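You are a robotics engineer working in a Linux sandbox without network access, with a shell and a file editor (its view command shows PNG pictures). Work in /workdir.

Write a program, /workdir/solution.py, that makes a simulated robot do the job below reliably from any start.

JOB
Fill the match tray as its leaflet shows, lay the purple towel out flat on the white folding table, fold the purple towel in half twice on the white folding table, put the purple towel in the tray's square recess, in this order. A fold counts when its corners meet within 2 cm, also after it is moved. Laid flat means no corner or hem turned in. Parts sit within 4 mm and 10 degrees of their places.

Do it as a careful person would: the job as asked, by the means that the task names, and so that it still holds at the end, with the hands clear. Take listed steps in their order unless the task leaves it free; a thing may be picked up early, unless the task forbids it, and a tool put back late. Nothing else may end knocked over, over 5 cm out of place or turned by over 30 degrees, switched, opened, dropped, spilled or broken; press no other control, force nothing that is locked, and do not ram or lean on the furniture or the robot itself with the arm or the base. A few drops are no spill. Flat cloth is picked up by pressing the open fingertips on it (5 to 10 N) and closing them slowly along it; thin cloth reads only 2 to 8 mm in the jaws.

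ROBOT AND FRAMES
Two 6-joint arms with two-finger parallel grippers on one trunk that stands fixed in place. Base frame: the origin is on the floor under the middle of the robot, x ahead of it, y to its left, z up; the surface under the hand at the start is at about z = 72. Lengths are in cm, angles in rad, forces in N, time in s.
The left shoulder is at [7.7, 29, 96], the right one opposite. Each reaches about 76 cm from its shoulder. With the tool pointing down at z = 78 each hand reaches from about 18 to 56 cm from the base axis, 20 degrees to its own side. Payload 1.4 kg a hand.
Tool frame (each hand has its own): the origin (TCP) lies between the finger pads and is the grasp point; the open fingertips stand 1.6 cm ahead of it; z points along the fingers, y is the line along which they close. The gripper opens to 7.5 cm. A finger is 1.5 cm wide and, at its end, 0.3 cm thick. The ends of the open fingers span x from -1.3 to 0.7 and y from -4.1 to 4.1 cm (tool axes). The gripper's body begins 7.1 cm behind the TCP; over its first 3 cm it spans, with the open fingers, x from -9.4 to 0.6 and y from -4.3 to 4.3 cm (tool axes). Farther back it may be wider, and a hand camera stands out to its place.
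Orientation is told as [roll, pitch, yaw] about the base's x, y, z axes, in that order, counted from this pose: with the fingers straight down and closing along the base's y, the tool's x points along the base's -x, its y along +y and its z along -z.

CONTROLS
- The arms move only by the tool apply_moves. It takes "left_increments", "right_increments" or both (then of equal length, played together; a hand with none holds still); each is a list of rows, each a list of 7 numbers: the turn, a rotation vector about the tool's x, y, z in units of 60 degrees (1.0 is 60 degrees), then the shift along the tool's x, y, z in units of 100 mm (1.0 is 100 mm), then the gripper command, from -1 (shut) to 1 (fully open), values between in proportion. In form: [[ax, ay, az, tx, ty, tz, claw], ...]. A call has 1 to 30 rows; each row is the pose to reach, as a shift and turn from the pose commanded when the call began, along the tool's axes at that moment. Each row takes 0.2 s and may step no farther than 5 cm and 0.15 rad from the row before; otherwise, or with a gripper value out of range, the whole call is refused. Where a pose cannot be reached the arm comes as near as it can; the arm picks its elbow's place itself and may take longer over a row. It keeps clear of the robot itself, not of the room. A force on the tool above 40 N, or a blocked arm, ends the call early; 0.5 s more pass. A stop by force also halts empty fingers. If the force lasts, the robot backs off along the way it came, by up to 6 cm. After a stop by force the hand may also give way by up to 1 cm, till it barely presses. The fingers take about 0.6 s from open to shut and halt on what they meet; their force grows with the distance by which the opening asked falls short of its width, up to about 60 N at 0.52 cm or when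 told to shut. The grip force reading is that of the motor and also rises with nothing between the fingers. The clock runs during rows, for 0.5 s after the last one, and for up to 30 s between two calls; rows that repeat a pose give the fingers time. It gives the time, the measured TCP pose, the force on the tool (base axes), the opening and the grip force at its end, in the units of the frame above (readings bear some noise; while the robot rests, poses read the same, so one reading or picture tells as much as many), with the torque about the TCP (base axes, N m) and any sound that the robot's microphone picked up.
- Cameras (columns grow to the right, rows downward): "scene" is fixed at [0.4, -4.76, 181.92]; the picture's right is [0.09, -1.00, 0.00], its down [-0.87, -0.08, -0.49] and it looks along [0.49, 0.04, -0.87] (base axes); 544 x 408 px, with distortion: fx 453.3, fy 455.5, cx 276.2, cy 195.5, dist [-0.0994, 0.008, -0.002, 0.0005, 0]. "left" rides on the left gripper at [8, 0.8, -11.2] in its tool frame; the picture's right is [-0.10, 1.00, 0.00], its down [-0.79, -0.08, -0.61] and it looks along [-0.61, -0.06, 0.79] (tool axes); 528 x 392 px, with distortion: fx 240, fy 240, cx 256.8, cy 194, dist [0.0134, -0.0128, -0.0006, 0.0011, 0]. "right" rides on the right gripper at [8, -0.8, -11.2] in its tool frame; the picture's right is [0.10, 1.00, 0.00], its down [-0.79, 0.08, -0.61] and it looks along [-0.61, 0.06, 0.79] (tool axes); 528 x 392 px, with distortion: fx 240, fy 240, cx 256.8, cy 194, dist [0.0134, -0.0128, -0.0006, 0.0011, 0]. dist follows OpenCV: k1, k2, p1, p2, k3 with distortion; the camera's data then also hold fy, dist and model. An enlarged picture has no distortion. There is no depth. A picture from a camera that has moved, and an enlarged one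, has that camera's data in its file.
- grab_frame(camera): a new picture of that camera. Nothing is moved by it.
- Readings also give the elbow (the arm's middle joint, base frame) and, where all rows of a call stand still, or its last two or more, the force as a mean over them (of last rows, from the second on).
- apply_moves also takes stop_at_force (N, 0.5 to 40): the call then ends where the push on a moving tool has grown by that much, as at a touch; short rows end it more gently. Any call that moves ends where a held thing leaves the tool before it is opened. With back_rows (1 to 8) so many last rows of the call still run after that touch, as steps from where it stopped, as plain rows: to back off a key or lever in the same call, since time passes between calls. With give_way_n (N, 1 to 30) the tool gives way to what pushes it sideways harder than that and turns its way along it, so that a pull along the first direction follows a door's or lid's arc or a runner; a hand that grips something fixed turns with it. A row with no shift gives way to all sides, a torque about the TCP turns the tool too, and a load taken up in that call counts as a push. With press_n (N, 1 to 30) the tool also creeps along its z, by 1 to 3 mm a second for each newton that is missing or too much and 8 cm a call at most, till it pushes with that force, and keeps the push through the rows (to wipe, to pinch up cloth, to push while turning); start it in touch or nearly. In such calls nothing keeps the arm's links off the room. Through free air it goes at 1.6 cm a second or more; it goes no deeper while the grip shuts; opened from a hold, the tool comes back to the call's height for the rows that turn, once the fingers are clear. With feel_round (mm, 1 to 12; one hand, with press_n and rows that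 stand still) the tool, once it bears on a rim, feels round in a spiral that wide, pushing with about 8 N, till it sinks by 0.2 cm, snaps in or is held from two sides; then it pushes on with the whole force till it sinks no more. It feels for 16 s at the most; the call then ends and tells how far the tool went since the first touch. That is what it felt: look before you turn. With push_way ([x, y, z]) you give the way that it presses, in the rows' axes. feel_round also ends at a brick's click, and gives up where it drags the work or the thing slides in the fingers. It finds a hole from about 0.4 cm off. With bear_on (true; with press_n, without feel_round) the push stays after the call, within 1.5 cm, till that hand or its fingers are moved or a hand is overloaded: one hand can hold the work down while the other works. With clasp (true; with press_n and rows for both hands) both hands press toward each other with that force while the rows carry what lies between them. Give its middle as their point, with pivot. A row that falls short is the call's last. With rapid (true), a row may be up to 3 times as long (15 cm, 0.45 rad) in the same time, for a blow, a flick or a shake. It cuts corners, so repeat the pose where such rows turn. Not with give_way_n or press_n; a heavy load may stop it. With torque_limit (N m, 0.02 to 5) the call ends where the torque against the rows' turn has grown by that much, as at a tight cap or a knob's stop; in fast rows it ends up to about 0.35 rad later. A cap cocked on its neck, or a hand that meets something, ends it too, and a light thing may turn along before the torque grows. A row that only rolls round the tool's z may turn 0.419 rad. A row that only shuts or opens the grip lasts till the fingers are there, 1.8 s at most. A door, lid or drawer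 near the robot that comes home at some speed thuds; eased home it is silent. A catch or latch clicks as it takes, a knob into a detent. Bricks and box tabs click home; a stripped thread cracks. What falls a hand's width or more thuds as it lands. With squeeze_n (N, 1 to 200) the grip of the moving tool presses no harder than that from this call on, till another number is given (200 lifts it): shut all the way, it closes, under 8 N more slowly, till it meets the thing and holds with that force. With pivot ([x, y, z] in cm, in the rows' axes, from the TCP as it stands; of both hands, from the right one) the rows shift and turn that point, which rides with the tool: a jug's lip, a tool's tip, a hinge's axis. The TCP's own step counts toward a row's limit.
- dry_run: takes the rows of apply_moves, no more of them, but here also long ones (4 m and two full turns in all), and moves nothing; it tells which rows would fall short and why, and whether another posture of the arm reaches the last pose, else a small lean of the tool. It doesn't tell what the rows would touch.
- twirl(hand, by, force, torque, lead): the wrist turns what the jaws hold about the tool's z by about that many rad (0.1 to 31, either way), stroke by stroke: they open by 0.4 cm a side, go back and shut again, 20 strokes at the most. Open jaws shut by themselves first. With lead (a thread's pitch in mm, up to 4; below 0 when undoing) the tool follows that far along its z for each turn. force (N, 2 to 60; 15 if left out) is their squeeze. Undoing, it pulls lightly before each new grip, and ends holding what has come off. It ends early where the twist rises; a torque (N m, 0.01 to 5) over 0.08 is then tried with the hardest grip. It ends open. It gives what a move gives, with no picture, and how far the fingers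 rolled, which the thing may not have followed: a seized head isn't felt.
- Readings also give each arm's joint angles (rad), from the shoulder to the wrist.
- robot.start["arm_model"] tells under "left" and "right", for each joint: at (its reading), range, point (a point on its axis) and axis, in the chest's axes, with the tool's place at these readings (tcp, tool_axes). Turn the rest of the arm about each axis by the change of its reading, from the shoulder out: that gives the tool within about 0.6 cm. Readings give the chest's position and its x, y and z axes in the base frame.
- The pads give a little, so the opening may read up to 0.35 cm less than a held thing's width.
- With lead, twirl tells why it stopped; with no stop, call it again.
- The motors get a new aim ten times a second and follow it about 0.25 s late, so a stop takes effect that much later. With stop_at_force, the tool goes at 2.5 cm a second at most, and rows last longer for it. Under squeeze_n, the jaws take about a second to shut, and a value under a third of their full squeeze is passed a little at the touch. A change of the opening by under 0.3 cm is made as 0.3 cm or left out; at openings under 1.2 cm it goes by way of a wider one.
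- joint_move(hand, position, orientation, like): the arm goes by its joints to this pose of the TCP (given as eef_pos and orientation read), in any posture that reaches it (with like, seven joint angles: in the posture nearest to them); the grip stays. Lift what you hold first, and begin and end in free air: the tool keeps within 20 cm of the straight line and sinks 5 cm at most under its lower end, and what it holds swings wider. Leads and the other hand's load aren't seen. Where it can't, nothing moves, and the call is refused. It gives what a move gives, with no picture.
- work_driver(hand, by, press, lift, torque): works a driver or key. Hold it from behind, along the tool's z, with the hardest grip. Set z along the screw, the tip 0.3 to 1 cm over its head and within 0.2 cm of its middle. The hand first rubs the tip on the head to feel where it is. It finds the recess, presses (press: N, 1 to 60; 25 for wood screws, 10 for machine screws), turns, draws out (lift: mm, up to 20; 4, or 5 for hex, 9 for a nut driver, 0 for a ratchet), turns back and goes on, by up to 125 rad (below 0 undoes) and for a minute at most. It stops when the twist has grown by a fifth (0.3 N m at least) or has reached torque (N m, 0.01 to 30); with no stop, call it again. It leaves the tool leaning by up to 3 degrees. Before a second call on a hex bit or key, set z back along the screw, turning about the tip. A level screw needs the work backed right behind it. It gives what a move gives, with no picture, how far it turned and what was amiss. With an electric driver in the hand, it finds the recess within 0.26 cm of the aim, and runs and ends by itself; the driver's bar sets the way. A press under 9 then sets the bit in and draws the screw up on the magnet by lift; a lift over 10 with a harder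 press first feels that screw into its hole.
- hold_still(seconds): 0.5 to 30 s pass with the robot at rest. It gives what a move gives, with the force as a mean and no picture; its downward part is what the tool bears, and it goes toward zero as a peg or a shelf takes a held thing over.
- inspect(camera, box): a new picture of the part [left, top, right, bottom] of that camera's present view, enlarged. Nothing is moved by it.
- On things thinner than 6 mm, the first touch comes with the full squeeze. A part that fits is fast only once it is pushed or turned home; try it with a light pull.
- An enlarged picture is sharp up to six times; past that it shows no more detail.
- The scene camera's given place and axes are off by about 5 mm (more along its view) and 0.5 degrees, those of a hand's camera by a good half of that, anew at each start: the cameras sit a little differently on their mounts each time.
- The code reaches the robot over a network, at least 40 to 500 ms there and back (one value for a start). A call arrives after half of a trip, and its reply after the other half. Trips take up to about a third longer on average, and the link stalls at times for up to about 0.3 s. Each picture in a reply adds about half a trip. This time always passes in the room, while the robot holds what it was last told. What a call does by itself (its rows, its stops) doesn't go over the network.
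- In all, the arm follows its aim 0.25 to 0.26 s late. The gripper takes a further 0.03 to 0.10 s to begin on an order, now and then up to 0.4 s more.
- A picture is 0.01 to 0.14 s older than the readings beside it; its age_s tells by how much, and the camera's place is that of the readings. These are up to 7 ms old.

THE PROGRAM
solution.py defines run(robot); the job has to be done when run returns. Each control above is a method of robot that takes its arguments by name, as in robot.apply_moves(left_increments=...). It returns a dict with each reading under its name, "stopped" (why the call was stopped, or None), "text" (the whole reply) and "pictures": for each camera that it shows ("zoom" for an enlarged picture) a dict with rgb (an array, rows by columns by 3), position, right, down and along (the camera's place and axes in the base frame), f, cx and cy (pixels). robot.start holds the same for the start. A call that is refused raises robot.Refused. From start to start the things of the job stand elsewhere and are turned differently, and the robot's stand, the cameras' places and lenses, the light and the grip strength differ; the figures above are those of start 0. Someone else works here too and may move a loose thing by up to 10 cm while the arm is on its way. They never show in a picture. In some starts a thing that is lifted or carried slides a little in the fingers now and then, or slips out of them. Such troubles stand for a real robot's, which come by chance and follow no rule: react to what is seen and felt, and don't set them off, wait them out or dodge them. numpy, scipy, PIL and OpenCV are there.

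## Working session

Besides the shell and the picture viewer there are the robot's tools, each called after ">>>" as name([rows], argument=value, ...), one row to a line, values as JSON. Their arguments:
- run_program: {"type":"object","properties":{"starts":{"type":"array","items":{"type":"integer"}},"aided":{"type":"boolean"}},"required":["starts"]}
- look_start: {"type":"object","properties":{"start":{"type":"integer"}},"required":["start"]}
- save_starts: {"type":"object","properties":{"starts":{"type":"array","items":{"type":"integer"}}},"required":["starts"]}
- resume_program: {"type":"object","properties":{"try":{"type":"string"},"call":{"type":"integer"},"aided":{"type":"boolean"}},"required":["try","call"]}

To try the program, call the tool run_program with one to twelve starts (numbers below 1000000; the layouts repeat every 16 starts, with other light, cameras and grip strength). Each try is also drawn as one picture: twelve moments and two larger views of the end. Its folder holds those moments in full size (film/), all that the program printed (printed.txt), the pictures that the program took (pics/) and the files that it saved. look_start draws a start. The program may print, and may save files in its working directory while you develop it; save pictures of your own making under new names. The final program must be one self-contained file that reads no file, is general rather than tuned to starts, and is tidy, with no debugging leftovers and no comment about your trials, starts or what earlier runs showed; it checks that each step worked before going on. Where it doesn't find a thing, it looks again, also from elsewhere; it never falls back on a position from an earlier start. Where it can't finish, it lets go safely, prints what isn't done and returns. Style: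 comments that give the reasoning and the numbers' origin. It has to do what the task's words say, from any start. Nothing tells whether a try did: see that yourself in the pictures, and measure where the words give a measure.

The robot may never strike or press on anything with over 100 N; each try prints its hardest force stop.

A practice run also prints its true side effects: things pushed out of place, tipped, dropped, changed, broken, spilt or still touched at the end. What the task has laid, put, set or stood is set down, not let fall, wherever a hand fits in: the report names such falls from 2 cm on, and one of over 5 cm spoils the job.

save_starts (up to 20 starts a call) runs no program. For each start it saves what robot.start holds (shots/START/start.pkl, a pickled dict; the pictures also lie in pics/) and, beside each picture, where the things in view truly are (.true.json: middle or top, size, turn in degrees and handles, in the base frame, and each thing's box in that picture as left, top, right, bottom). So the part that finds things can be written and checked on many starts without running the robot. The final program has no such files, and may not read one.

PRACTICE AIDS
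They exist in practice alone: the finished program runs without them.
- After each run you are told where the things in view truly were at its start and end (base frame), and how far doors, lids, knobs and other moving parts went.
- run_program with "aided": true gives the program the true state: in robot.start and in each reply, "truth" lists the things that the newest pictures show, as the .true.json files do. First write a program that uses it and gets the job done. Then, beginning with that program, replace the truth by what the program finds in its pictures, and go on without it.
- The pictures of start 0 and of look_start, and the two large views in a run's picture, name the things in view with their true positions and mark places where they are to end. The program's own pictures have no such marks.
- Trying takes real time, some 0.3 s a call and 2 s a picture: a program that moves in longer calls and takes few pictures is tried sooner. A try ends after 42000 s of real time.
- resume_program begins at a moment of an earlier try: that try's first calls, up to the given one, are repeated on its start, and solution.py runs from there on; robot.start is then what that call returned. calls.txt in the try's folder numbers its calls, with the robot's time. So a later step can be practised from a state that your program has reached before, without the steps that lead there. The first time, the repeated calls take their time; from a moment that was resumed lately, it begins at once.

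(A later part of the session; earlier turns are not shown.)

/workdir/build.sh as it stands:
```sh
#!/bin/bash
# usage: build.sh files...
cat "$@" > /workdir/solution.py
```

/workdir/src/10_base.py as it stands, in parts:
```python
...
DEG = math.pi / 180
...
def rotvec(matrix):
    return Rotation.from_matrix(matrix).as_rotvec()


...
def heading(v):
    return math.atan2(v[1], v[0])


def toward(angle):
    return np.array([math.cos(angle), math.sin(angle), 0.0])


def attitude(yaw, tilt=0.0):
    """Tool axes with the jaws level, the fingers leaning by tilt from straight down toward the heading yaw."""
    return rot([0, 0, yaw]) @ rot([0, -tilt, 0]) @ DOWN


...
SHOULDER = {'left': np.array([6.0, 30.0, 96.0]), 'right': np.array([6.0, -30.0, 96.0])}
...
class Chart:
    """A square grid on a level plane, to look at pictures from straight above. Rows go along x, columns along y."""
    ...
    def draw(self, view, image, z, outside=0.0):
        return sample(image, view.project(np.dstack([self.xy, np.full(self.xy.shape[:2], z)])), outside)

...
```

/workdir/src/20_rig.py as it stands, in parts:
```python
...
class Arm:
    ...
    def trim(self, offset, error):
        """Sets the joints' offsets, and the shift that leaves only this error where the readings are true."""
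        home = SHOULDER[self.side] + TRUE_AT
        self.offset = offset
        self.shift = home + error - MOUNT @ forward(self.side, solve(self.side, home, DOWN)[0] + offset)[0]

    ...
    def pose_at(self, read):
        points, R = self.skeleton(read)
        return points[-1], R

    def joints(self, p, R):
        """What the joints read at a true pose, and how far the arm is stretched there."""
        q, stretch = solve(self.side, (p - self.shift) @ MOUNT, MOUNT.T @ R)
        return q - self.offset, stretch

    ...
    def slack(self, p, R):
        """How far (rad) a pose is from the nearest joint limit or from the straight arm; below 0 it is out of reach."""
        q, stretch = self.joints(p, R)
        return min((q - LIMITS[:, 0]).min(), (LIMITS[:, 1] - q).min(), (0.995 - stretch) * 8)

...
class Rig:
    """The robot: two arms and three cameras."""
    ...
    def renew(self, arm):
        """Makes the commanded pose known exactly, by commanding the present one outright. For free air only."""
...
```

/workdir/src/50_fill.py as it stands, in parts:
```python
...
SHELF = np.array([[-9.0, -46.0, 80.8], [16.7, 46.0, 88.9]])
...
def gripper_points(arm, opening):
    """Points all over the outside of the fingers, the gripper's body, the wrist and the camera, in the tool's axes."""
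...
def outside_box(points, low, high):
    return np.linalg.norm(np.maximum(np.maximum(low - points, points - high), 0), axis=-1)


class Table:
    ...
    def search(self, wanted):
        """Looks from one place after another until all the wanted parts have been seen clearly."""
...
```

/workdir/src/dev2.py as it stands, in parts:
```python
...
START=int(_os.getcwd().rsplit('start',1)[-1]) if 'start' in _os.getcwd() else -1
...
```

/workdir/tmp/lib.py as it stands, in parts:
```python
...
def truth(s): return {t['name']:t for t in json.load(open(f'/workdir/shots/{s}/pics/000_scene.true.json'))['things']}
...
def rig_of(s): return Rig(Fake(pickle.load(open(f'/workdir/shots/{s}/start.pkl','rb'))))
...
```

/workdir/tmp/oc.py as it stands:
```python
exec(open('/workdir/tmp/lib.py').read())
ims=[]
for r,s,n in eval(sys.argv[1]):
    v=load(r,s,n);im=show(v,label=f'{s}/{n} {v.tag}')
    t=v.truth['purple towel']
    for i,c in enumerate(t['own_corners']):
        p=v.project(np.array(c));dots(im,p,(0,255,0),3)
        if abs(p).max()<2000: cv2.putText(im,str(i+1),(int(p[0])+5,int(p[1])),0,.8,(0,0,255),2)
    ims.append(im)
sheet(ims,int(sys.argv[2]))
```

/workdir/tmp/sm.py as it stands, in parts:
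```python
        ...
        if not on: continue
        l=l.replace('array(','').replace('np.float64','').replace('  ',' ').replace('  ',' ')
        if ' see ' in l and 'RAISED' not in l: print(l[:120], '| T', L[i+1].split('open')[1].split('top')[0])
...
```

View /workdir/tmp/a.png

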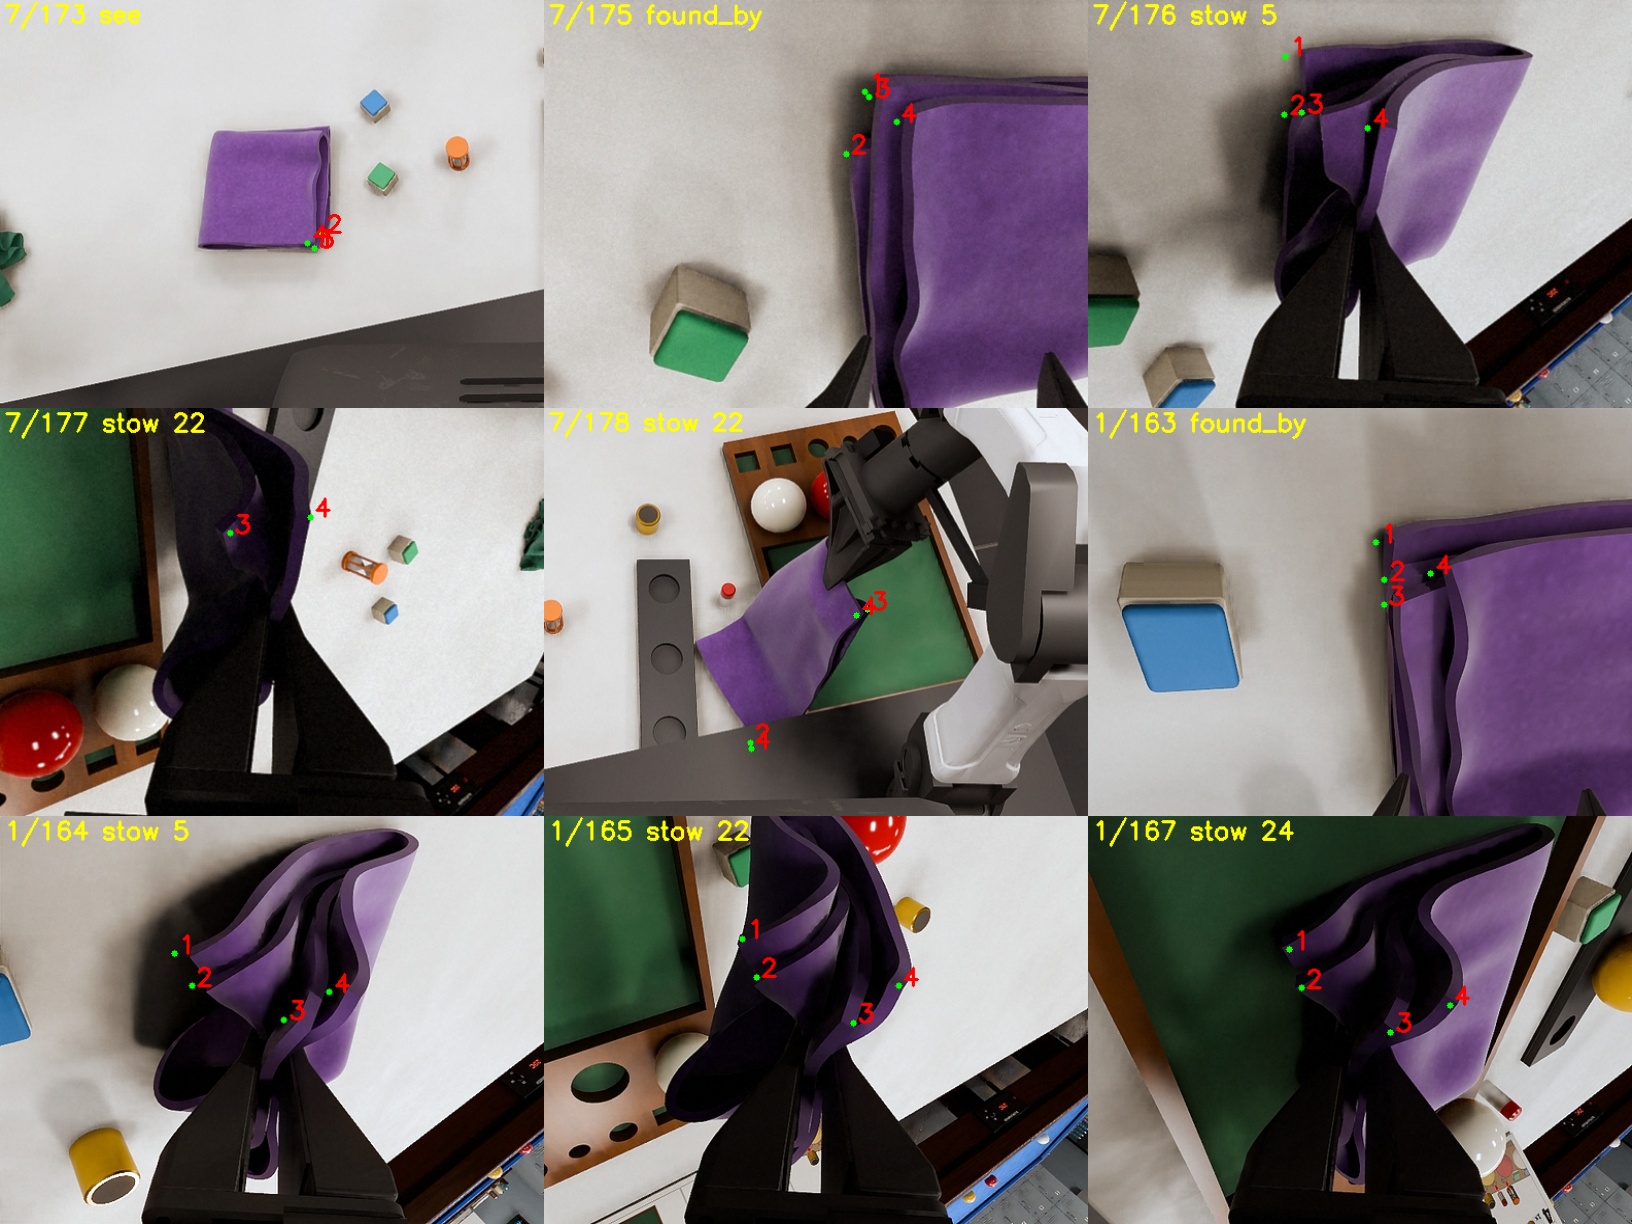

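```bash
cd /workdir && cat > tmp/sq.py <<'EOF'
import sys,re
run=sys.argv[1]
for s in sys.argv[2:]:
    L=open(f'runs/{run}_start{s}/dev.txt').read().split('\n');out=[];on=False
    for i,l in enumerate(L):
        if 'find_site' in l: on=True;out.append(re.sub(r'\s+',' ',l.split('find_site')[1]))
        if not on: continue
        if '] see ' in l and 'RAISED' not in l: out.append('| p%s %s'%(re.search(r'p(\d+)\]',l).group(1),L[i+1].split('open')[1].split('top')[0].strip()))
        elif 'plan_spread' in l and 'cost' in l: out.append('h'+''.join(re.findall(r'\((\d), array',l)))
        elif ' pinch [' in l: out.append('g'+'/'.join(re.findall(r"'gap', ([\d.]+)",l)))
        elif 'found_by' in l and 'None' in l: out.append('NF')
        elif 'PLAY STOP' in l: out.append('STOP(%s)'%l.split('PLAY STOP')[1][1:11])
        elif '] fold True' in l: out.append('FOLD')
        elif 'follow RAISED' in l: out.append('X')
        elif 'stowed' in l: out.append('STOWED'+l.split('stowed')[1][:6]+l[l.find('maxH'):][:10])
    print(s,' '.join(out))
EOF
python3 tmp/sq.py 011 $(ls -d runs/011_* | sed 's/.*start//' | sort -n); python3 - <<'EOF'
exec(open('/workdir/tmp/lib.py').read())
for s in range(16):
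    t=truth(s);T=t['wooden match tray'];w=t['purple towel'];r=rig_of(s)
    print(s,'tray',np.round(T['centre'][:2],1),'towel',np.round(w['centre'][:2],0),'c4',np.round(w['own_corners'][3][:2],0),'c3',np.round(w['own_corners'][2][:2],0),'cam',r.scene.c.round(0))
EOF
```

```text
0  [45. 34. 72.] -40.0 | p135 0.36 h22 g0.38/0.29 STOP(fell short) | p141 1.0 h22 NF | p145 1.0 h22 g0.23/0.11 X | p149 1.0 h22 NF | p153 1.0 h22 NF | p157 1.0 h22 g0.29/0.29 | p163 1.0 h22 g0.34/0.32 X | p167 1.0 h22 g0.32/0.27 STOP(fell short) | p175 0.94 h22 g0.34/0.29 STOP(fell short) | p183 0.99 h22 g0.23/0.11 X | p189 1.0 h21 g0.43/0.26 | p195 1.0 g0.32/0.29 NF STOP(fell short) FOLD | p203 0.59 h22 g0.39/0.38 STOP(fell short) | p211 0.58 h21 NF | p217 0.58 h21 g0.36/0.13 X | p223 0.57 h21 g0.49/0.63
1  [43. 15. 72.] -16.0 | p137 0.35 h21 g0.46/0.38 | p143 0.89 h22 g0.23/0.3 | p149 1.0 g0.3/0.42 FOLD | p157 0.52 g0.76 FOLD | p162 0.27 g0.87 STOWED True maxH 1.84 
3  [41. 28. 72.] -16.0 | p137 0.39 h2 NF | p142 0.39 h2 NF | p147 0.39 h2 NF | p152 0.39 h22 NF | p158 0.39 h22 NF | p164 0.39 h2 NF | p169 0.39 h2 NF | p174 0.39 h22 NF | p180 0.39 h2 g0.0 X | p185 0.4 h2 NF | p190 0.4 h2 NF | p195 0.4 h22 NF | p201 0.4 h2 g0.42 | p206 0.38 h2 g0.26 | p211 0.3 h2 g0.4 | p216 0.31 h2 g0.35
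5  [40. 8. 72.] 0.0 | p130 0.36 h2 g0.41 | p136 0.52 h21 g0.33/0.41 | p144 0.67 h21 g0.44/0.41 | p152 0.53 h22 STOP(fell short) | p156 0.53 h22 STOP(fell short) | p160 0.53 h21 STOP(fell short) | p164 0.53 h21 STOP(fell short) | p168 0.53 h22 STOP(fell short) | p172 0.53 h22 STOP(fell short) STOP(fell short) | p176 0.53 h21 g0.33/0.41 | p184 0.56 h22 STOP(fell short) | p188 0.56 h2 g0.44 | p195 0.45 h2 g0.22 | p201 0.32 h22 g0.33/0.33 | p209 0.98 h22 g0.3/0.22 | p215 1.0 g0.41/0.3 STOP(stopped in) X
6  [45. 25. 72.] -32.0 | p135 0.39 h22 g0.43/0.63 | p141 0.79 h22 g0.36/0.28 | p149 1.0 h22 g0.42/0.25 STOP(stopped in) X | p153 0.35 h2 g0.42 | p158 0.36 h2 g0.36 | p163 0.44 h2 g0.34 | p168 0.38 h2 g0.42 | p173 0.45 h2 g0.11 X | p176 0.45 h2 g0.36 | p181 0.4 h2 NF | p184 0.4 h2 g0.48 | p189 0.4 h2 g0.34 | p194 0.35 h2 g0.06 X | p197 0.36 h2 g0.0 STOP(stopped in) X | p200 0.36 h2 g0.29 | p205 0.5 h2 g0.39
7  [41. 24. 72.] -8.0 | p131 0.43 h21 g0.41/0.42 | p137 0.83 h22 g0.34/0.0 X | p141 0.85 h22 g0.34/0.0 X | p145 0.85 h22 NF | p149 0.85 h21 g0.29/0.41 | p155 0.96 h22 g0.29/0.36 | p161 1.0 g0.28/0.38 FOLD | p169 0.52 g0.62 FOLD | p174 0.27 g0.38 STOWED FalsemaxH 23.60 | p184 0.46 h22 g0.48/0.43 | p190 0.52 h22 g0.22/0.21 X STOP(fell short) STOP(fell short) STOP(fell short) STOP(fell short) STOP(fell short) | p195 0.36 h2 NF
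8  [42. 11. 72.] -8.0 | p137 0.36 h22 NF | p143 0.36 h2 g0.3 | p149 0.48 h22 g0.22/0.44 | p157 0.45 h21 STOP(fell short) | p161 0.45 h22 g0.22/0.49 | p169 0.41 h22 g0.24/0.31 | p177 0.97 h22 STOP(fell short) | p181 0.97 h22 STOP(fell short) | p185 0.97 h22 STOP(fell short) | p189 0.97 h22 g0.43/0.22 | p197 0.98 h22 g0.4/0.34 | p203 0.97 h22 g0.33/0.31 | p211 0.97 h22 g0.42/0.23 | p219 0.98 h22 STOP(fell short) STOP(fell short) | p223 0.98 h21 NF | p229 0.98 h22 STOP(fell short) STOP(fell short)
9  [45. 29. 72.] -40.0 | p137 0.36 h22 NF | p143 0.36 h2 g0.29 | p149 0.49 h2 g0.31 | p155 0.32 h2 g0.0 X | p159 0.32 h2 g0.21 | p165 0.44 h2 g0.55 | p171 0.43 h2 g0.23 | p177 0.44 h2 g0.39 | p183 0.55 h2 g0.21 X | p186 0.16 h2 NF
11  [41. 21. 72.] -8.0 | p138 0.41 h22 NF | p144 0.41 h22 NF | p150 0.41 h22 NF | p156 0.41 h22 NF | p162 0.41 h22 NF | p168 0.41 h2 g0.3 | p175 0.4 h2 g0.5 | p182 0.5 h21 STOP(fell short) | p186 0.5 h2 NF | p191 0.5 h2 NF | p196 0.5 h2 g0.4 | p203 0.6 h21 g0.45/0.35 | p211 0.68 h21 g0.38/0.3 | p219 0.73 h22 STOP(fell short) | p223 0.73 h21 g0.35/0.24 STOP(stopped in) X | p229 0.41 h22 STOP(fell short)
20  [44. 20. 72.] -24.0 | p17 0.41 h22 NF | p21 0.41 h22 NF | p25 0.41 h22 NF | p29 0.41 h22 g0.39/0.28 | p35 0.56 h21 g0.41/0.23 | p41 1.0 g0.32/0.28 STOP(fell short) FOLD | p49 0.52 g0.44 FOLD | p54 0.26 g0.44 STOWED FalsemaxH 26.70 | p66 0.37 h21 g0.41/0.28 | p72 0.7 h21 g0.39/0.3 | p78 0.81 h22 g0.32/0.25 | p84 1.0 g0.3/0.28 FOLD | p92 0.56 g0.76 FOLD | p97 0.29 h2 g0.39 | p102 0.38 h22 STOP(fell short) | p104 0.38 h22 STOP(fell short)
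21  [41. 15. 72.] -8.0 | p17 0.36 h22 g0.45/0.39 | p23 0.76 h22 g0.34/0.28 | p29 1.0 g0.25/0.28 FOLD | p37 0.54 g0.76 FOLD | p42 0.3 h22 g0.03/0.42 X | p48 0.3 h2 g0.36 | p53 0.49 h21 STOP(fell short) STOP(fell short) | p57 0.49 h21 STOP(fell short) STOP(fell short) | p59 0.49 h21 STOP(fell short) STOP(fell short) | p63 0.49 h22 NF | p67 0.49 h21 g0.5/0.45 STOP(fell short) | p73 0.37 h21 STOP(fell short) | p75 0.37 h21 STOP(fell short) STOP(fell short) | p79 0.37 h22 NF | p83 0.37 h21 STOP(fell short) STOP(fell short) STOP(fell short) STOP(fell short) STOP(fell short) STOP(fell short) | p87 0.37 h22 STOP(fell short) STOP(fell short)
28  [41. 13. 72.] -8.0 | p19 0.36 h22 NF | p25 0.36 h22 g0.46/0.3 | p31 0.63 h22 g0.43/0.0 X | p35 0.63 h22 g0.43/0.29 | p41 1.0 g0.41/0.3 FOLD | p49 0.53 g0.73 FOLD | p54 0.28
0 tray [ 39.5 -29.9] towel [58. -2.] c4 [63.  9.] c3 [63. -9.] cam [  0.  -5. 182.]
1 tray [ 39.5 -34.9] towel [58. -1.] c4 [65.  8.] c3 [60. -9.] cam [ 11.   8. 183.]
2 tray [59.7  3.2] towel [57. 35.] c4 [51. 48.] c3 [64. 32.] cam [ 75. -35. 167.]
3 tray [ 34.5 -19.9] towel [55. 10.] c4 [60. 24.] c3 [58.  2.] cam [ 15.  11. 188.]
4 tray [ 39.5 -29.9] towel [59. -5.] c4 [64.  9.] c3 [ 63. -12.] cam [ -5.  12. 217.]
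5 tray [ 34.5 -34.9] towel [54. -7.] c4 [58.  4.] c3 [ 58. -15.] cam [ -0. -83. 147.]
6 tray [ 39.5 -29.9] towel [60. -3.] c4 [65. 11.] c3 [ 63. -11.] cam [ -7.   7. 215.]
7 tray [ 34.5 -34.9] towel [54. -4.] c4 [58. 10.] c3 [ 60. -11.] cam [ -1.   1. 184.]
8 tray [ 34.5 -34.9] towel [53. -7.] c4 [58.  4.] c3 [ 58. -14.] cam [ -3. -78. 152.]
9 tray [ 39.5 -29.9] towel [58. -2.] c4 [63.  9.] c3 [63. -9.] cam [ 20. -84. 149.]
10 tray [ 39.5 -29.9] towel [59.  3.] c4 [64. 16.] c3 [63. -4.] cam [  5.   6. 221.]
11 tray [ 34.5 -19.9] towel [54. 12.] c4 [58. 25.] c3 [60.  5.] cam [ 17. -65. 159.]
12 tray [ 34.5 -39.9] towel [ 53. -12.] c4 [58. -1.] c3 [ 58. -20.] cam [  5.   8. 184.]
13 tray [ 39.5 -29.9] towel [59. -4.] c4 [65.  9.] c3 [ 60. -12.] cam [  7.  12. 219.]
14 tray [ 39.5 -29.9] towel [60. -3.] c4 [66. 10.] c3 [ 62. -11.] cam [ 10.  13. 184.]
15 tray [ 39.5 -34.9] towel [58. -7.] c4 [63.  4.] c3 [ 63. -14.] cam [ 18.   9. 185.]
```

```bash
cd /workdir && python3 - <<'EOF'
exec(open('/workdir/tmp/lib.py').read())
ims=[]
for s in (0,3,6,12,9,2):
    r=rig_of(s);v=r.scene
    ch=Chart((5,-80),(95,80),0.2)
    im=np.clip(ch.draw(v,v.rgb,72.)[::-1,::-1,::-1]*220,0,255).astype('u1').copy()
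    for side,col in (('left',(255,0,0)),('right',(0,0,255))):
        c=SHOULDER[side];px=(int((80-c[1])/.2),int((95-c[0])/.2))
        for R in (50,62): cv2.circle(im,px,int(R/.2),col,1)
    cv2.putText(im,str(s),(5,25),0,.9,(0,255,255),2);ims.append(im)
cv2.imwrite('tmp/a.png',np.vstack([np.hstack(ims[i:i+2]) for i in (0,2,4)]))
for s in range(16):
    t=truth(s);T=t['wooden match tray'];k=[x for n,x in t.items() if 'rest' in n][0]
    print(s,np.round(k['centre'],1),k['yaw'],k['size'],np.round(np.subtract(k['centre'],T['centre'])[:2],1))
print([ (n,x.get('centre'),x.get('size')) for n,x in truth(0).items() if 'match' not in n])
EOF
```

```text
0 [34.  -6.  72.6] -90.0 [6.0, 23.0, 1.2] [-5.5 23.9]
1 [ 37.  -11.7  72.6] -89.0 [6.0, 23.0, 1.2] [-2.5 23.2]
2 [38.9 16.3 72.6] -45.0 [6.0, 23.0, 1.2] [-20.8  13.1]
3 [29.   4.  72.6] -90.0 [6.0, 23.0, 1.2] [-5.5 23.9]
4 [34.  -6.  72.6] -90.0 [6.0, 23.0, 1.2] [-5.5 23.9]
5 [ 29.  -11.   72.6] -90.0 [6.0, 23.0, 1.2] [-5.5 23.9]
6 [34.  -6.  72.6] -90.0 [6.0, 23.0, 1.2] [-5.5 23.9]
7 [ 27.3 -11.8  72.6] -101.0 [6.0, 23.0, 1.2] [-7.2 23.1]
8 [ 29.  -11.   72.6] -90.0 [6.0, 23.0, 1.2] [-5.5 23.9]
9 [32.  -3.4 72.6] -90.0 [6.0, 23.0, 1.2] [-7.5 26.5]
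10 [32.1 -6.6 72.6] -92.0 [6.0, 23.0, 1.2] [-7.4 23.3]
11 [28.1  3.  72.6] -91.0 [6.0, 23.0, 1.2] [-6.4 22.9]
12 [ 27.7 -15.5  72.6] -89.0 [6.0, 23.0, 1.2] [-6.8 24.4]
13 [34.  -6.  72.6] -90.0 [6.0, 23.0, 1.2] [-5.5 23.9]
14 [33.8 -6.4 72.6] -91.0 [6.0, 23.0, 1.2] [-5.7 23.5]
15 [ 36.1 -12.9  72.6] -92.0 [6.0, 23.0, 1.2] [-3.4 22. ]
[('sand shot timer', [45.0, 11.8, 74.5], [2.4, 2.4, 5.0]), ('capped tip pick', [35.3, -14.7, 74.1], [1.6, 1.6, 4.2]), ('round tip shaper', [51.2, 8.2, 73.5], [2.8, 2.8, 3.0]), ('purple towel', [57.7, -1.8, 74.1], None), ('white folding table', None, [147.0, 70.0]), ("tray's square recess", None, [19.2, 18.6]), ('black ball rest', [34.0, -6.0, 72.6], [6.0, 23.0, 1.2])]
```

View /workdir/tmp/a.png

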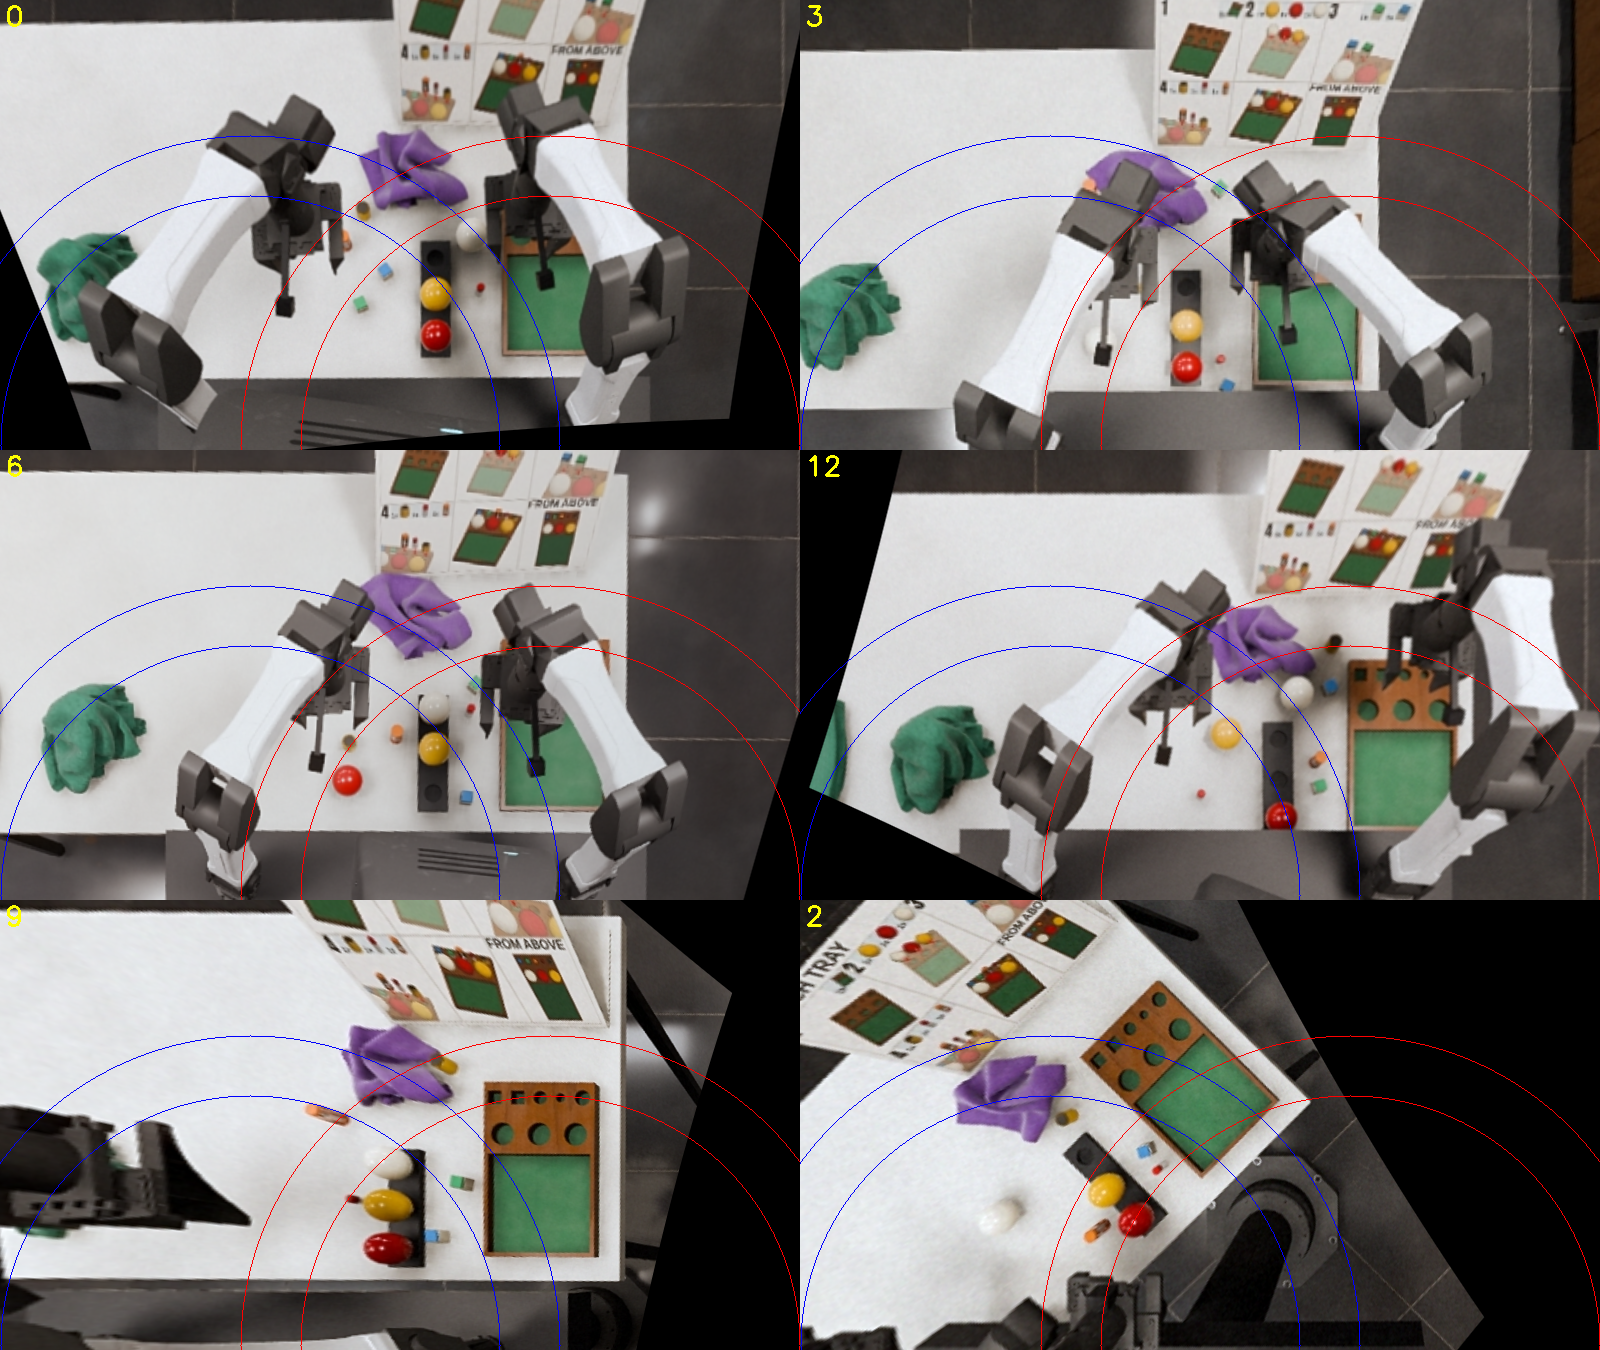

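```bash
cd /workdir && cat tmp/rounds.py | head -40; python3 tmp/oc.py "[(11,8,176),(11,8,196),(11,8,202),(11,8,210),(11,8,218),(11,7,136),(11,7,154),(11,1,142),(11,5,208),(11,6,140),(11,21,22),(11,28,30)]" 4; grep -n "plan_spread.*cost" runs/011_start8/dev.txt | sed 's/array//g; s/np.float64//g' | cut -c1-210 | sed -n 9,13p
```

```text
# rounds.py RUN "starts" ncols [first last] : top-down charts of each round's last picture with true corners and the hold chosen
exec(open('/workdir/tmp/lib.py').read())
import re
run=int(sys.argv[1]);ims=[];lo,hi=(int(sys.argv[4]),int(sys.argv[5])) if len(sys.argv)>4 else (0,99)
for s in eval(sys.argv[2]):
    L=open(rundir(run,s)+'/dev.txt').read().split('\n');k=-1
    for i,l in enumerate(L):
        if ' see folds' not in l: continue
        k+=1
        if not lo<=k<=hi: continue
        n=int(re.search(r' p(\d+)\]',l)[1])-1;v=load(run,s,n);t=v.truth['purple towel'];m=np.array(t['centre'])
        ch=Chart(m-21,m+21,.13);im=np.clip(ch.draw(v,v.rgb,72.4)[:,:,::-1]*230,0,255).astype('u1')[::-1,::-1].copy();N=im.shape[0]
        P=lambda p:(N-1-ch.pixels(np.array(p,float))).round().astype(int).tolist()
        own=eval(re.search(r'(\[\[.*\]\])',L[i+1])[1])
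        for j,c in enumerate(own): cv2.circle(im,P(c),3,(0,255,0),-1);cv2.putText(im,str(j+1),P(c),0,.6,(0,0,255),2)
        for l2 in L[i+2:]:
            if ' see folds' in l2: break
            if 'plan_spread' in l2 and 'cost' in l2:
                for kk,x,y in re.findall(r'\((\d), array\(\[\s*([-\d.]+)\s*,\s*([-\d.]+)\s*\]',l2): cv2.circle(im,P([float(x),float(y)]),10,(255,200,0) if kk=='2' else (0,200,255),2)
        cv2.putText(im,f"{s}/{n} {v.cam[0]} {L[i+1].split('open')[1].split('top')[0]}",(3,18),0,.6,(0,0,0),2);ims.append(im)
n=int(sys.argv[3]);w=min(324,1620//n);ims=[cv2.resize(i,(w,w),interpolation=cv2.INTER_AREA) for i in ims]
while len(ims)%n: ims.append(ims[0]*0)
cv2.imwrite('/workdir/tmp/a.png',np.vstack([np.hstack(ims[i:i+n]) for i in range(0,len(ims),n)]))
349:[1226.2 4456 p185] plan_spread [(2, ([57.23, 21.1 ])), (2, ([31.38, 15.85]))] ['cost', 1.6, 'way', (-1.0), [('left', (-66, 18), (37, 10)), ('right', (-229, 31), (-243, 10))]]
359:[1274.2 4666 p189] plan_spread [(2, ([27.89,  2.32])), (2, ([32.63, 25.19]))] ['cost', 0.0, 'way', (-1.0), [('left', (39, 10), (37, 10)), ('right', (-239, 10), (-233, 10))]]
374:[1352.2 5386 p197] plan_spread [(2, ([52.89, -2.33])), (2, ([56.52, 21.91]))] ['cost', 0.5, 'way', (1.0), [('left', (-58, 10), (-53, 10)), ('right', (41, 18), (37, 18))]]
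388:[1401.6 5812 p203] plan_spread [(2, ([28.39,  1.26])), (2, ([53.56, -3.01]))] ['cost', 0.9, 'way', (-1.0), [('left', (-58, 10), (-123, 10)), ('right', (49, 18), (-53, 10))]]
402:[1482.4 6536 p211] plan_spread [(2, ([52.5 , -3.61])), (2, ([56.84, 20.54]))] ['cost', 0.9, 'way', (1.0), [('left', (-51, 10), (-53, 18)), ('right', (37, 18), (37, 18))]]
```

View /workdir/tmp/a.png

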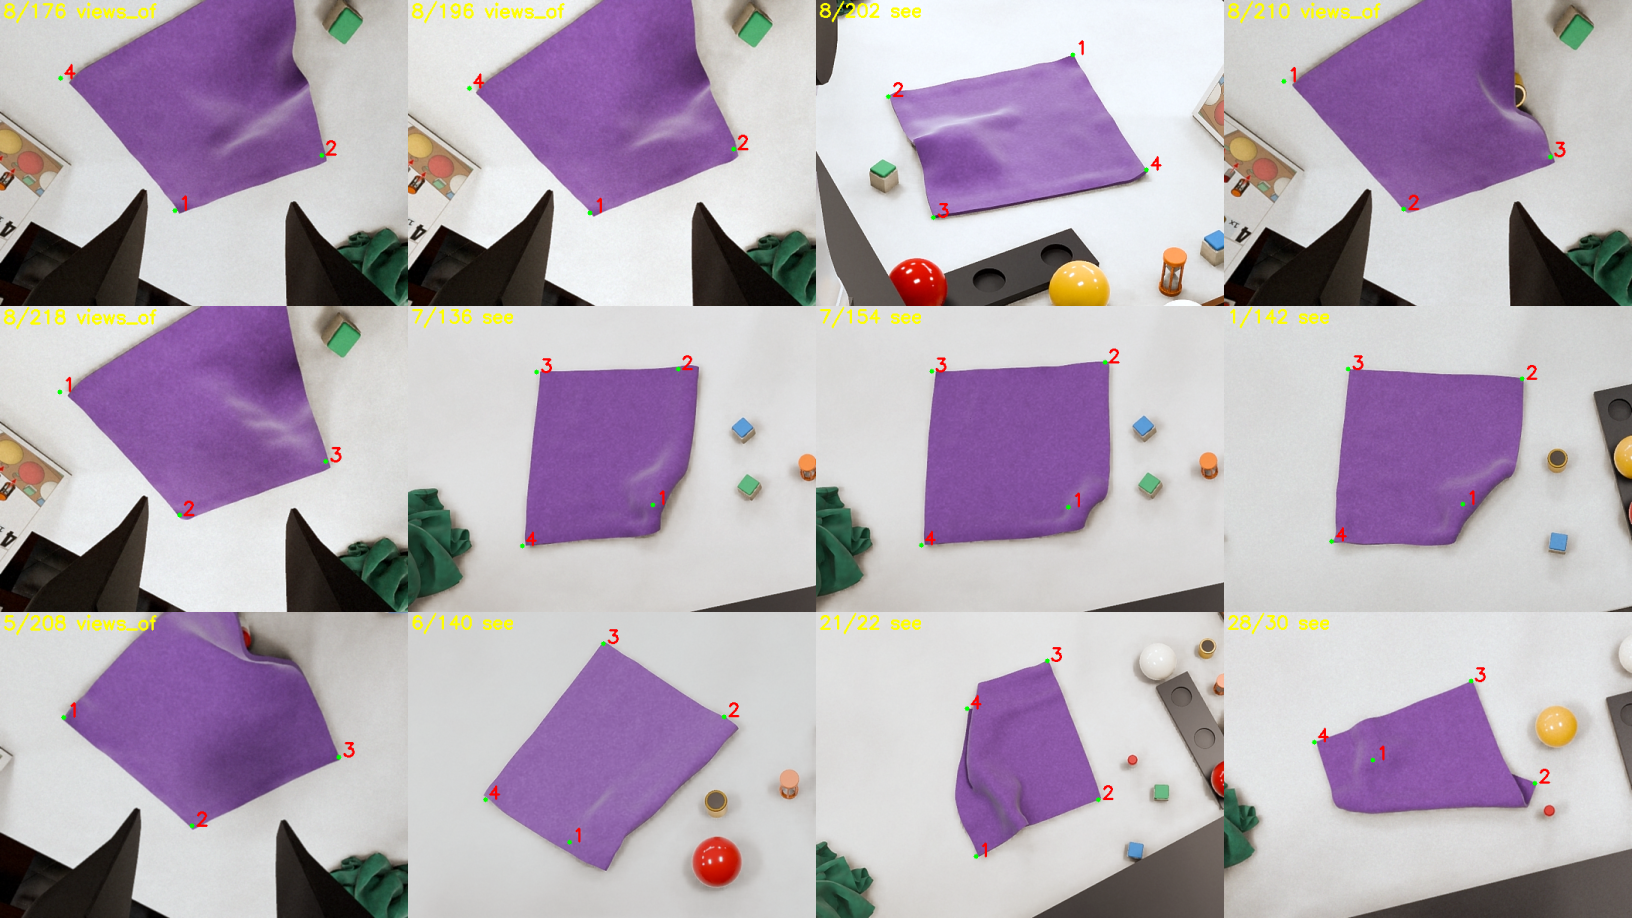

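```bash
cd /workdir && for s in 5 6 11; do echo == $s; grep -B5 -m1 "STOPPED" runs/011_start$s/dev.txt | sed 's/array//g; s/np.float64//g; s/  */ /g' | cut -c1-250; grep -A1 -m1 "STOPPED" runs/011_start$s/dev.txt | tail -1 | sed 's/array//g' | cut -c1-260; done; cat tmp/mock.py | head -40; grep -n "def vantage" -A12 src/30_tray.py; grep -n "def bare_table" -A24 src/40_parts.py src/30_tray.py | cut -d- -f3- ; grep -n "def search_with_hand" -A16 src/30_tray.py
```

```text
== 5
[1417.8 6040 p215] see folds None area 641 seen 1.00 miss 0.72 wavy 0.21 (([25.73, 24.92]), ([25.43, 25.18])) err [0.66 0.31 0.7 0.81] 
 TRUE open 1.0 top 74.0 [[52.4, -4.8, 73.2], [53.9, 20.2, 73.0], [28.5, 22.2, 72.6], [26.9, -2.9, 72.3]] maxH 36.06 max3 36.06
[1434.4 6136 p216] found_by left [53.74 19.94 72. ] [-0.29 0.22 0. ] to true [0.45 0.04 1. ]
[1434.4 6138 p217] found_by right [52.26 -5.45 72. ] [0.53 0.77 0. ] to true [-0.39 -0.12 1.2 ]
[1441.0 6217 p217] pinch [('left', (-49, 10), 'gap', 0.41, 'tip', ([51.86, 18.82, 72.06]), 'off', ([ 0.16, 0.17, -0.24]), 'F', ([ 2.92, -0.6 , 6.06])), ('right', (41, 18), 'gap', 0.3, 'tip', ([51.61, -3.17, 72.53]), 'off', ([ 0.33, -0.24, 0.23]), 'F'
[1442.7 6247 p217] STOPPED stopped in row 5 (right hand): the held thing left the tool; the commanded pose is now the measured one
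[1442.7 6247 p217] PLAY STOP stopped in row 5 (right hand): the held thing left the tool; the commanded pose is now the measured one [('left', ([51.35, 18.45, 76.59]), ([51.91, 18.19, 77.61])), ('right', ([51.21, -3.03, 76.98]), ([51.57, -2.67, 77.73]))]
== 6
[ 792.1 2558 p149] plan_spread [(2, ([26.35, 20.74])), (2, ([40.81, 41.08]))] ['cost', 1.1, 'way', (-0.8), [('left', (8, 10), (13, 10)), ('right', (-260, 25), (-257, 25))]]
[ 801.1 2580 p150] found_by left [40.81 41.08 72. ] [-0.29 0.55 0. ] to true [-0.32 -0.52 0.3 ]
[ 801.1 2582 p151] found_by right [26.35 20.74 72. ] [-1.53 0.75 0. ] to true [ 0.78 -1.39 0.3 ]
[ 808.3 2686 p151] pinch [('left', (8, 10), 'gap', 0.42, 'tip', ([40.55, 39.56, 72.03]), 'off', ([-0.27, 0.23, -0.27]), 'F', ([0.24, 0.96, 6.23])), ('right', (-260, 25), 'gap', 0.25, 'tip', ([26.97, 22.03, 72.76]), 'off', ([-0.13, 0.16, 0.46]), 'F', 
[ 810.0 2719 p151] follow 4 [('l', ([40.78, 39.39, 76.22]), 'off', ([ 0.08, -0.05, -0.03]), 0.41), ('r', ([27.15, 22.15, 76.82]), 'off', ([-0.03, 0.2 , 0.57]), 0.24)]
[ 813.6 2770 p151] STOPPED stopped in row 14 (right hand): the held thing left the tool; the commanded pose is now the measured one
[ 813.6 2770 p151] PLAY STOP stopped in row 14 (right hand): the held thing left the tool; the commanded pose is now the measured one [('left', ([55.42, 30.58, 97.79]), ([66.83, 23.07, 97.57])), ('right', ([42.89, 12.34, 97.52]), ([55.73,  5.1 , 98.45]))]
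== 11
[1376.6 4828 p223] plan_spread [(2, ([26.34, 11.03])), (1, ([29.21, 28.94]))] ['cost', 2.6, 'way', (-1.0), [('left', (-115, 18), (-98, 31)), ('right', (-238, 37), (-233, 25))]]
[1394.8 4906 p224] found_by left [29.21 28.94 72. ] [-0.29 0.13 0. ] to true [-0.63 -2.07 0.9 ]
[1394.8 4909 p225] found_by right [26.34 11.03 72. ] [-1.09 0.22 0. ] to true [ 0.65 -0.85 0.6 ]
[1402.2 5041 p225] pinch [('left', (-115, 18), 'gap', 0.35, 'tip', ([30.03, 28.39, 72.27]), 'off', ([-1. , 0.29, -0.03]), 'F', ([-2.34, 2.04, 10.98])), ('right', (-238, 37), 'gap', 0.24, 'tip', ([27.04, 12.41, 72.6 ]), 'off', ([-0.17, -0.07, 0.3 ]), 
[1404.0 5078 p225] follow 4 [('l', ([30.59, 28.42, 76.43]), 'off', ([0.37, 0.09, 0.14]), 0.34), ('r', ([27.47, 12.74, 76.7 ]), 'off', ([0.22, 0.34, 0.42]), 0.24)]
[1406.8 5132 p225] STOPPED stopped in row 8 (right hand): the held thing left the tool; the commanded pose is now the measured one
[1406.8 5132 p225] PLAY STOP stopped in row 8 (right hand): the held thing left the tool; the commanded pose is now the measured one [('left', ([36.34, 27.32, 91.11]), ([60.87, 22.46, 98.6 ])), ('right', ([33.32, 11.31, 91.49]), ([58.45,  6.39, 97.  ]))]
# kinematic dry run of the cloth stages on every layout
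exec(open('/workdir/tmp/lib.py').read())
class M: stage='';worst={}
def play(self,tracks,touching,options):
    n=len(next(iter(tracks.values())))
    for i in range(n):
        poses={}
        for arm,t in tracks.items():
            p,R,o=t[i];q,st=solve(arm.side,p,R)
            w=M.worst.setdefault(M.stage,[9,9,9]);w[0]=min(w[0],(q-LIMITS[:,0]).min(),(LIMITS[:,1]-q).min())
            body=gripper_points(arm,3.0);w[1]=min(w[1],M.table.clearance(p+body@R.T,None,False))
            poses[arm]=p,R
        for arm in self.arms.values(): poses.setdefault(arm,arm.pose[:2])
        w[2]=min(w[2],next((m for m in (3,2,1.3,.7,0) if apart(poses,m)),-1))
    for arm,t in tracks.items():
        arm.command,arm.opening=t[-1][:2],t[-1][2];arm.read=solve(arm.side,*arm.command)[0];arm.gap=max(.4,arm.opening)
Rig.play=play;Rig.renew=lambda s,a:None
def look(self,arm=None,*a,**k):
    v=copy.copy(self.scene);v.hidden=np.zeros_like(v.hidden)
    # paint the loose parts and the arms out
    if not hasattr(self,'clean'):
        rgb=v.rgb.copy();m=self.arms_mask(v,{a:a.first_read for a in self.arms.values()})
        m&=hull_mask(v,np.array([M.table.tray.point(u,w,TABLE) for u in(-19,40) for w in(12,72)]))
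        m&=1-hull_mask(v,np.array(list(itertools.product(*SHELF.T))))
        for p in M.table.parts: m|=hull_mask(v,square_about(np.array(M.T[NAMES[p.name]]['centre'],float),p.half*1.6+1),1.5) if NAMES[p.name] in M.T else 0
        rgb[m>0]=1;self.clean=rgb
    v.rgb=self.clean;v.smooth=cv2.GaussianBlur(v.rgb,(0,0),.7);v.hsv=cv2.cvtColor(v.smooth,cv2.COLOR_RGB2HSV);return v
Rig.look=look
Grasp.found_by=lambda s,*a:s
Table.update_tray=lambda *a:None
_t=transfers
def transfers(*a,**k):
    r=_t(*a,**k)
    if r and M.stage!='spread': M.info.append(M.stage[-1]+str([(round(hand_yaw(R)/DEG),round(math.asin(-R[2,0])/DEG)) for R in [*r[0][1].values(),*r[0][2].values()]]).replace(' ',''))
    return r
for s in eval(sys.argv[1]):
    rig=rig_of(s);M.T=T=truth(s);t=T['wooden match tray'];tray=Tray(*t['centre'][:2],(t['yaw']+90)*DEG)
    M.table=table=Table(rig,tray);M.worst={};M.info=[]
    for a in rig.arms.values(): a.band*=0
    for p in table.parts: p.centre,p.axes,p.seated=p.seat(tray),tray.axes,True
183:def vantage(arm, target, yaw, tilt, distance, off_axis=17 * DEG):
184-    """The tool pose that shows a point from that far away; by default where the fingers leave the picture free."""
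185-    R = attitude(yaw, tilt)
186-    return target - R @ (distance * np.array([-math.sin(off_axis), 0, math.cos(off_axis)]) + arm.eye), R
187-
188-
189-def bare_table(*views, towel_too=False):
190-    """A chart of the table, and on it how far (cm) each place is from anything that is not plain, white table.
191-
192-    With towel_too, the towel and its shadow count as table.
193-    """
194-    chart, bare = Chart((10, -70), (75, 80), 0.5), False
195-    for view in views:
src/30_tray.py:189:def bare_table(*views, towel_too=False):
    """A chart of the table, and on it how far (cm) each place is from anything that is not plain, white table.

    With towel_too, the towel and its shadow count as table.
    """
    chart, bare = Chart((10, -70), (75, 80), 0.5), False
    for view in views:
        white = (view.hsv[..., 2] > 0.55) & (view.hsv[..., 1] < 0.2) & (view.hidden == 0)
        bare |= chart.draw(view, white.astype(np.float32), TABLE) > 0.6
        if towel_too:
            bare |= cv2.dilate(chart.draw(view, purple(view), TABLE), np.ones((7, 7), np.uint8)) > 0.5
    return chart, cv2.distanceTransform(np.pad(bare, 1).astype(np.uint8), cv2.DIST_L2, 5)[1:-1, 1:-1] * chart.cell


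def fingertips(rig, arm):
    """Where the two open fingertips are in their hand's picture; None unless both stand against something plain."""
    p, R, _ = arm.pose
    apexes = [APEX * [1, sign, 1] + [0, sign * arm.gap / 2, 0] for sign in (-1, 1)]
    view = arm.camera(np.zeros(3), np.eye(3), rig.look(arm, [p + R @ apex for apex in apexes], 1.6))
    value, pixels = view.hsv[..., 2], []
    grid = np.stack(np.meshgrid(*map(np.arange, view.size)), -1)
    for apex in apexes:
        expected, scale = view.project(apex), view.scale(apex)
        ahead = unit(view.project(apex + [0.05, 0, 0.1]) - expected)
        near = np.linalg.norm(grid - expected, axis=-1) < 1.4 * scale
351:def search_with_hand(rig, arm, find):
352-    """Sweeps a hand's camera over the table until find(view) gives something."""
353-    result = None
354-    for turn in 0, 35, 70:
355-        yaw = (turn - 10) * DEG * (-1 if arm.side == 'left' else 1)
356-        rig.go(arm, at(SHOULDER[arm.side] + 38 * toward(yaw), 97.0), attitude(yaw, 15 * DEG))
357-        result = find(rig.look(arm))
358-        if result:
359-            break
360-    return result
```

```bash
cd /workdir && cat > tmp/e9.py <<'EOF'

def run(robot):
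    import random
    rig=Rig(robot);L,Rr=rig.arms['left'],rig.arms['right'];rnd=random.Random(START);out=[]
    for a in (L,Rr): a.trim(np.zeros(6),0.);a.shift=a.shift*0
    globals()['MOUNT']=np.eye(3)
    for a in (L,Rr): rig.renew(a)
    while len(out)<70:
        mid=np.array([rnd.uniform(30,55),rnd.uniform(-8,20),rnd.choice([76,80,95])]);way=toward(math.pi/2+rnd.uniform(-1.0,1.0))
        Rs={a:attitude(heading(mid-SHOULDER[a.side])+rnd.uniform(-2,2),rnd.choice([-7,2,10,18,25,31,37,43])*DEG) for a in (L,Rr)}
        spans=np.linspace(36,9,28)
        P={a:[mid+k*s/2*way for s in spans] for a,k in ((L,1),(Rr,-1))}
        if min(a.slack(p,Rs[a]) for a in P for p in P[a][::9])<0.05: continue
        if min(outside_box(p+gripper_points(a,3.)@Rs[a].T,*SHELF).min() for a in P for p in P[a][::9])<1.5: continue
        kw={}
        for a in P:
            p0,R0=a.command
            half=a.pose_at((a.read+a.joints(P[a][0],Rs[a])[0])/2)
            kw[a.side+'_increments']=[[*map(float,rotvec(R0.T@R)/(60*DEG)),*map(float,(p-p0)@R0/10),-0.2] for p,R in [half]+[(p,Rs[a]) for p in P[a]]]
        try: r=robot.dry_run(**kw)
        except robot.Refused as e: r={'text':'REFUSED '+str(e)}
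        out.append((mid,way,Rs[L],Rs[Rr],{k:v for k,v in r.items() if k!='pictures'}))
    _pk.dump(out,open('dry.pkl','wb'))
EOF
./build.sh src/[1-8]0_*.py src/dev2.py tmp/e9.py
```

```text
(no output)
```

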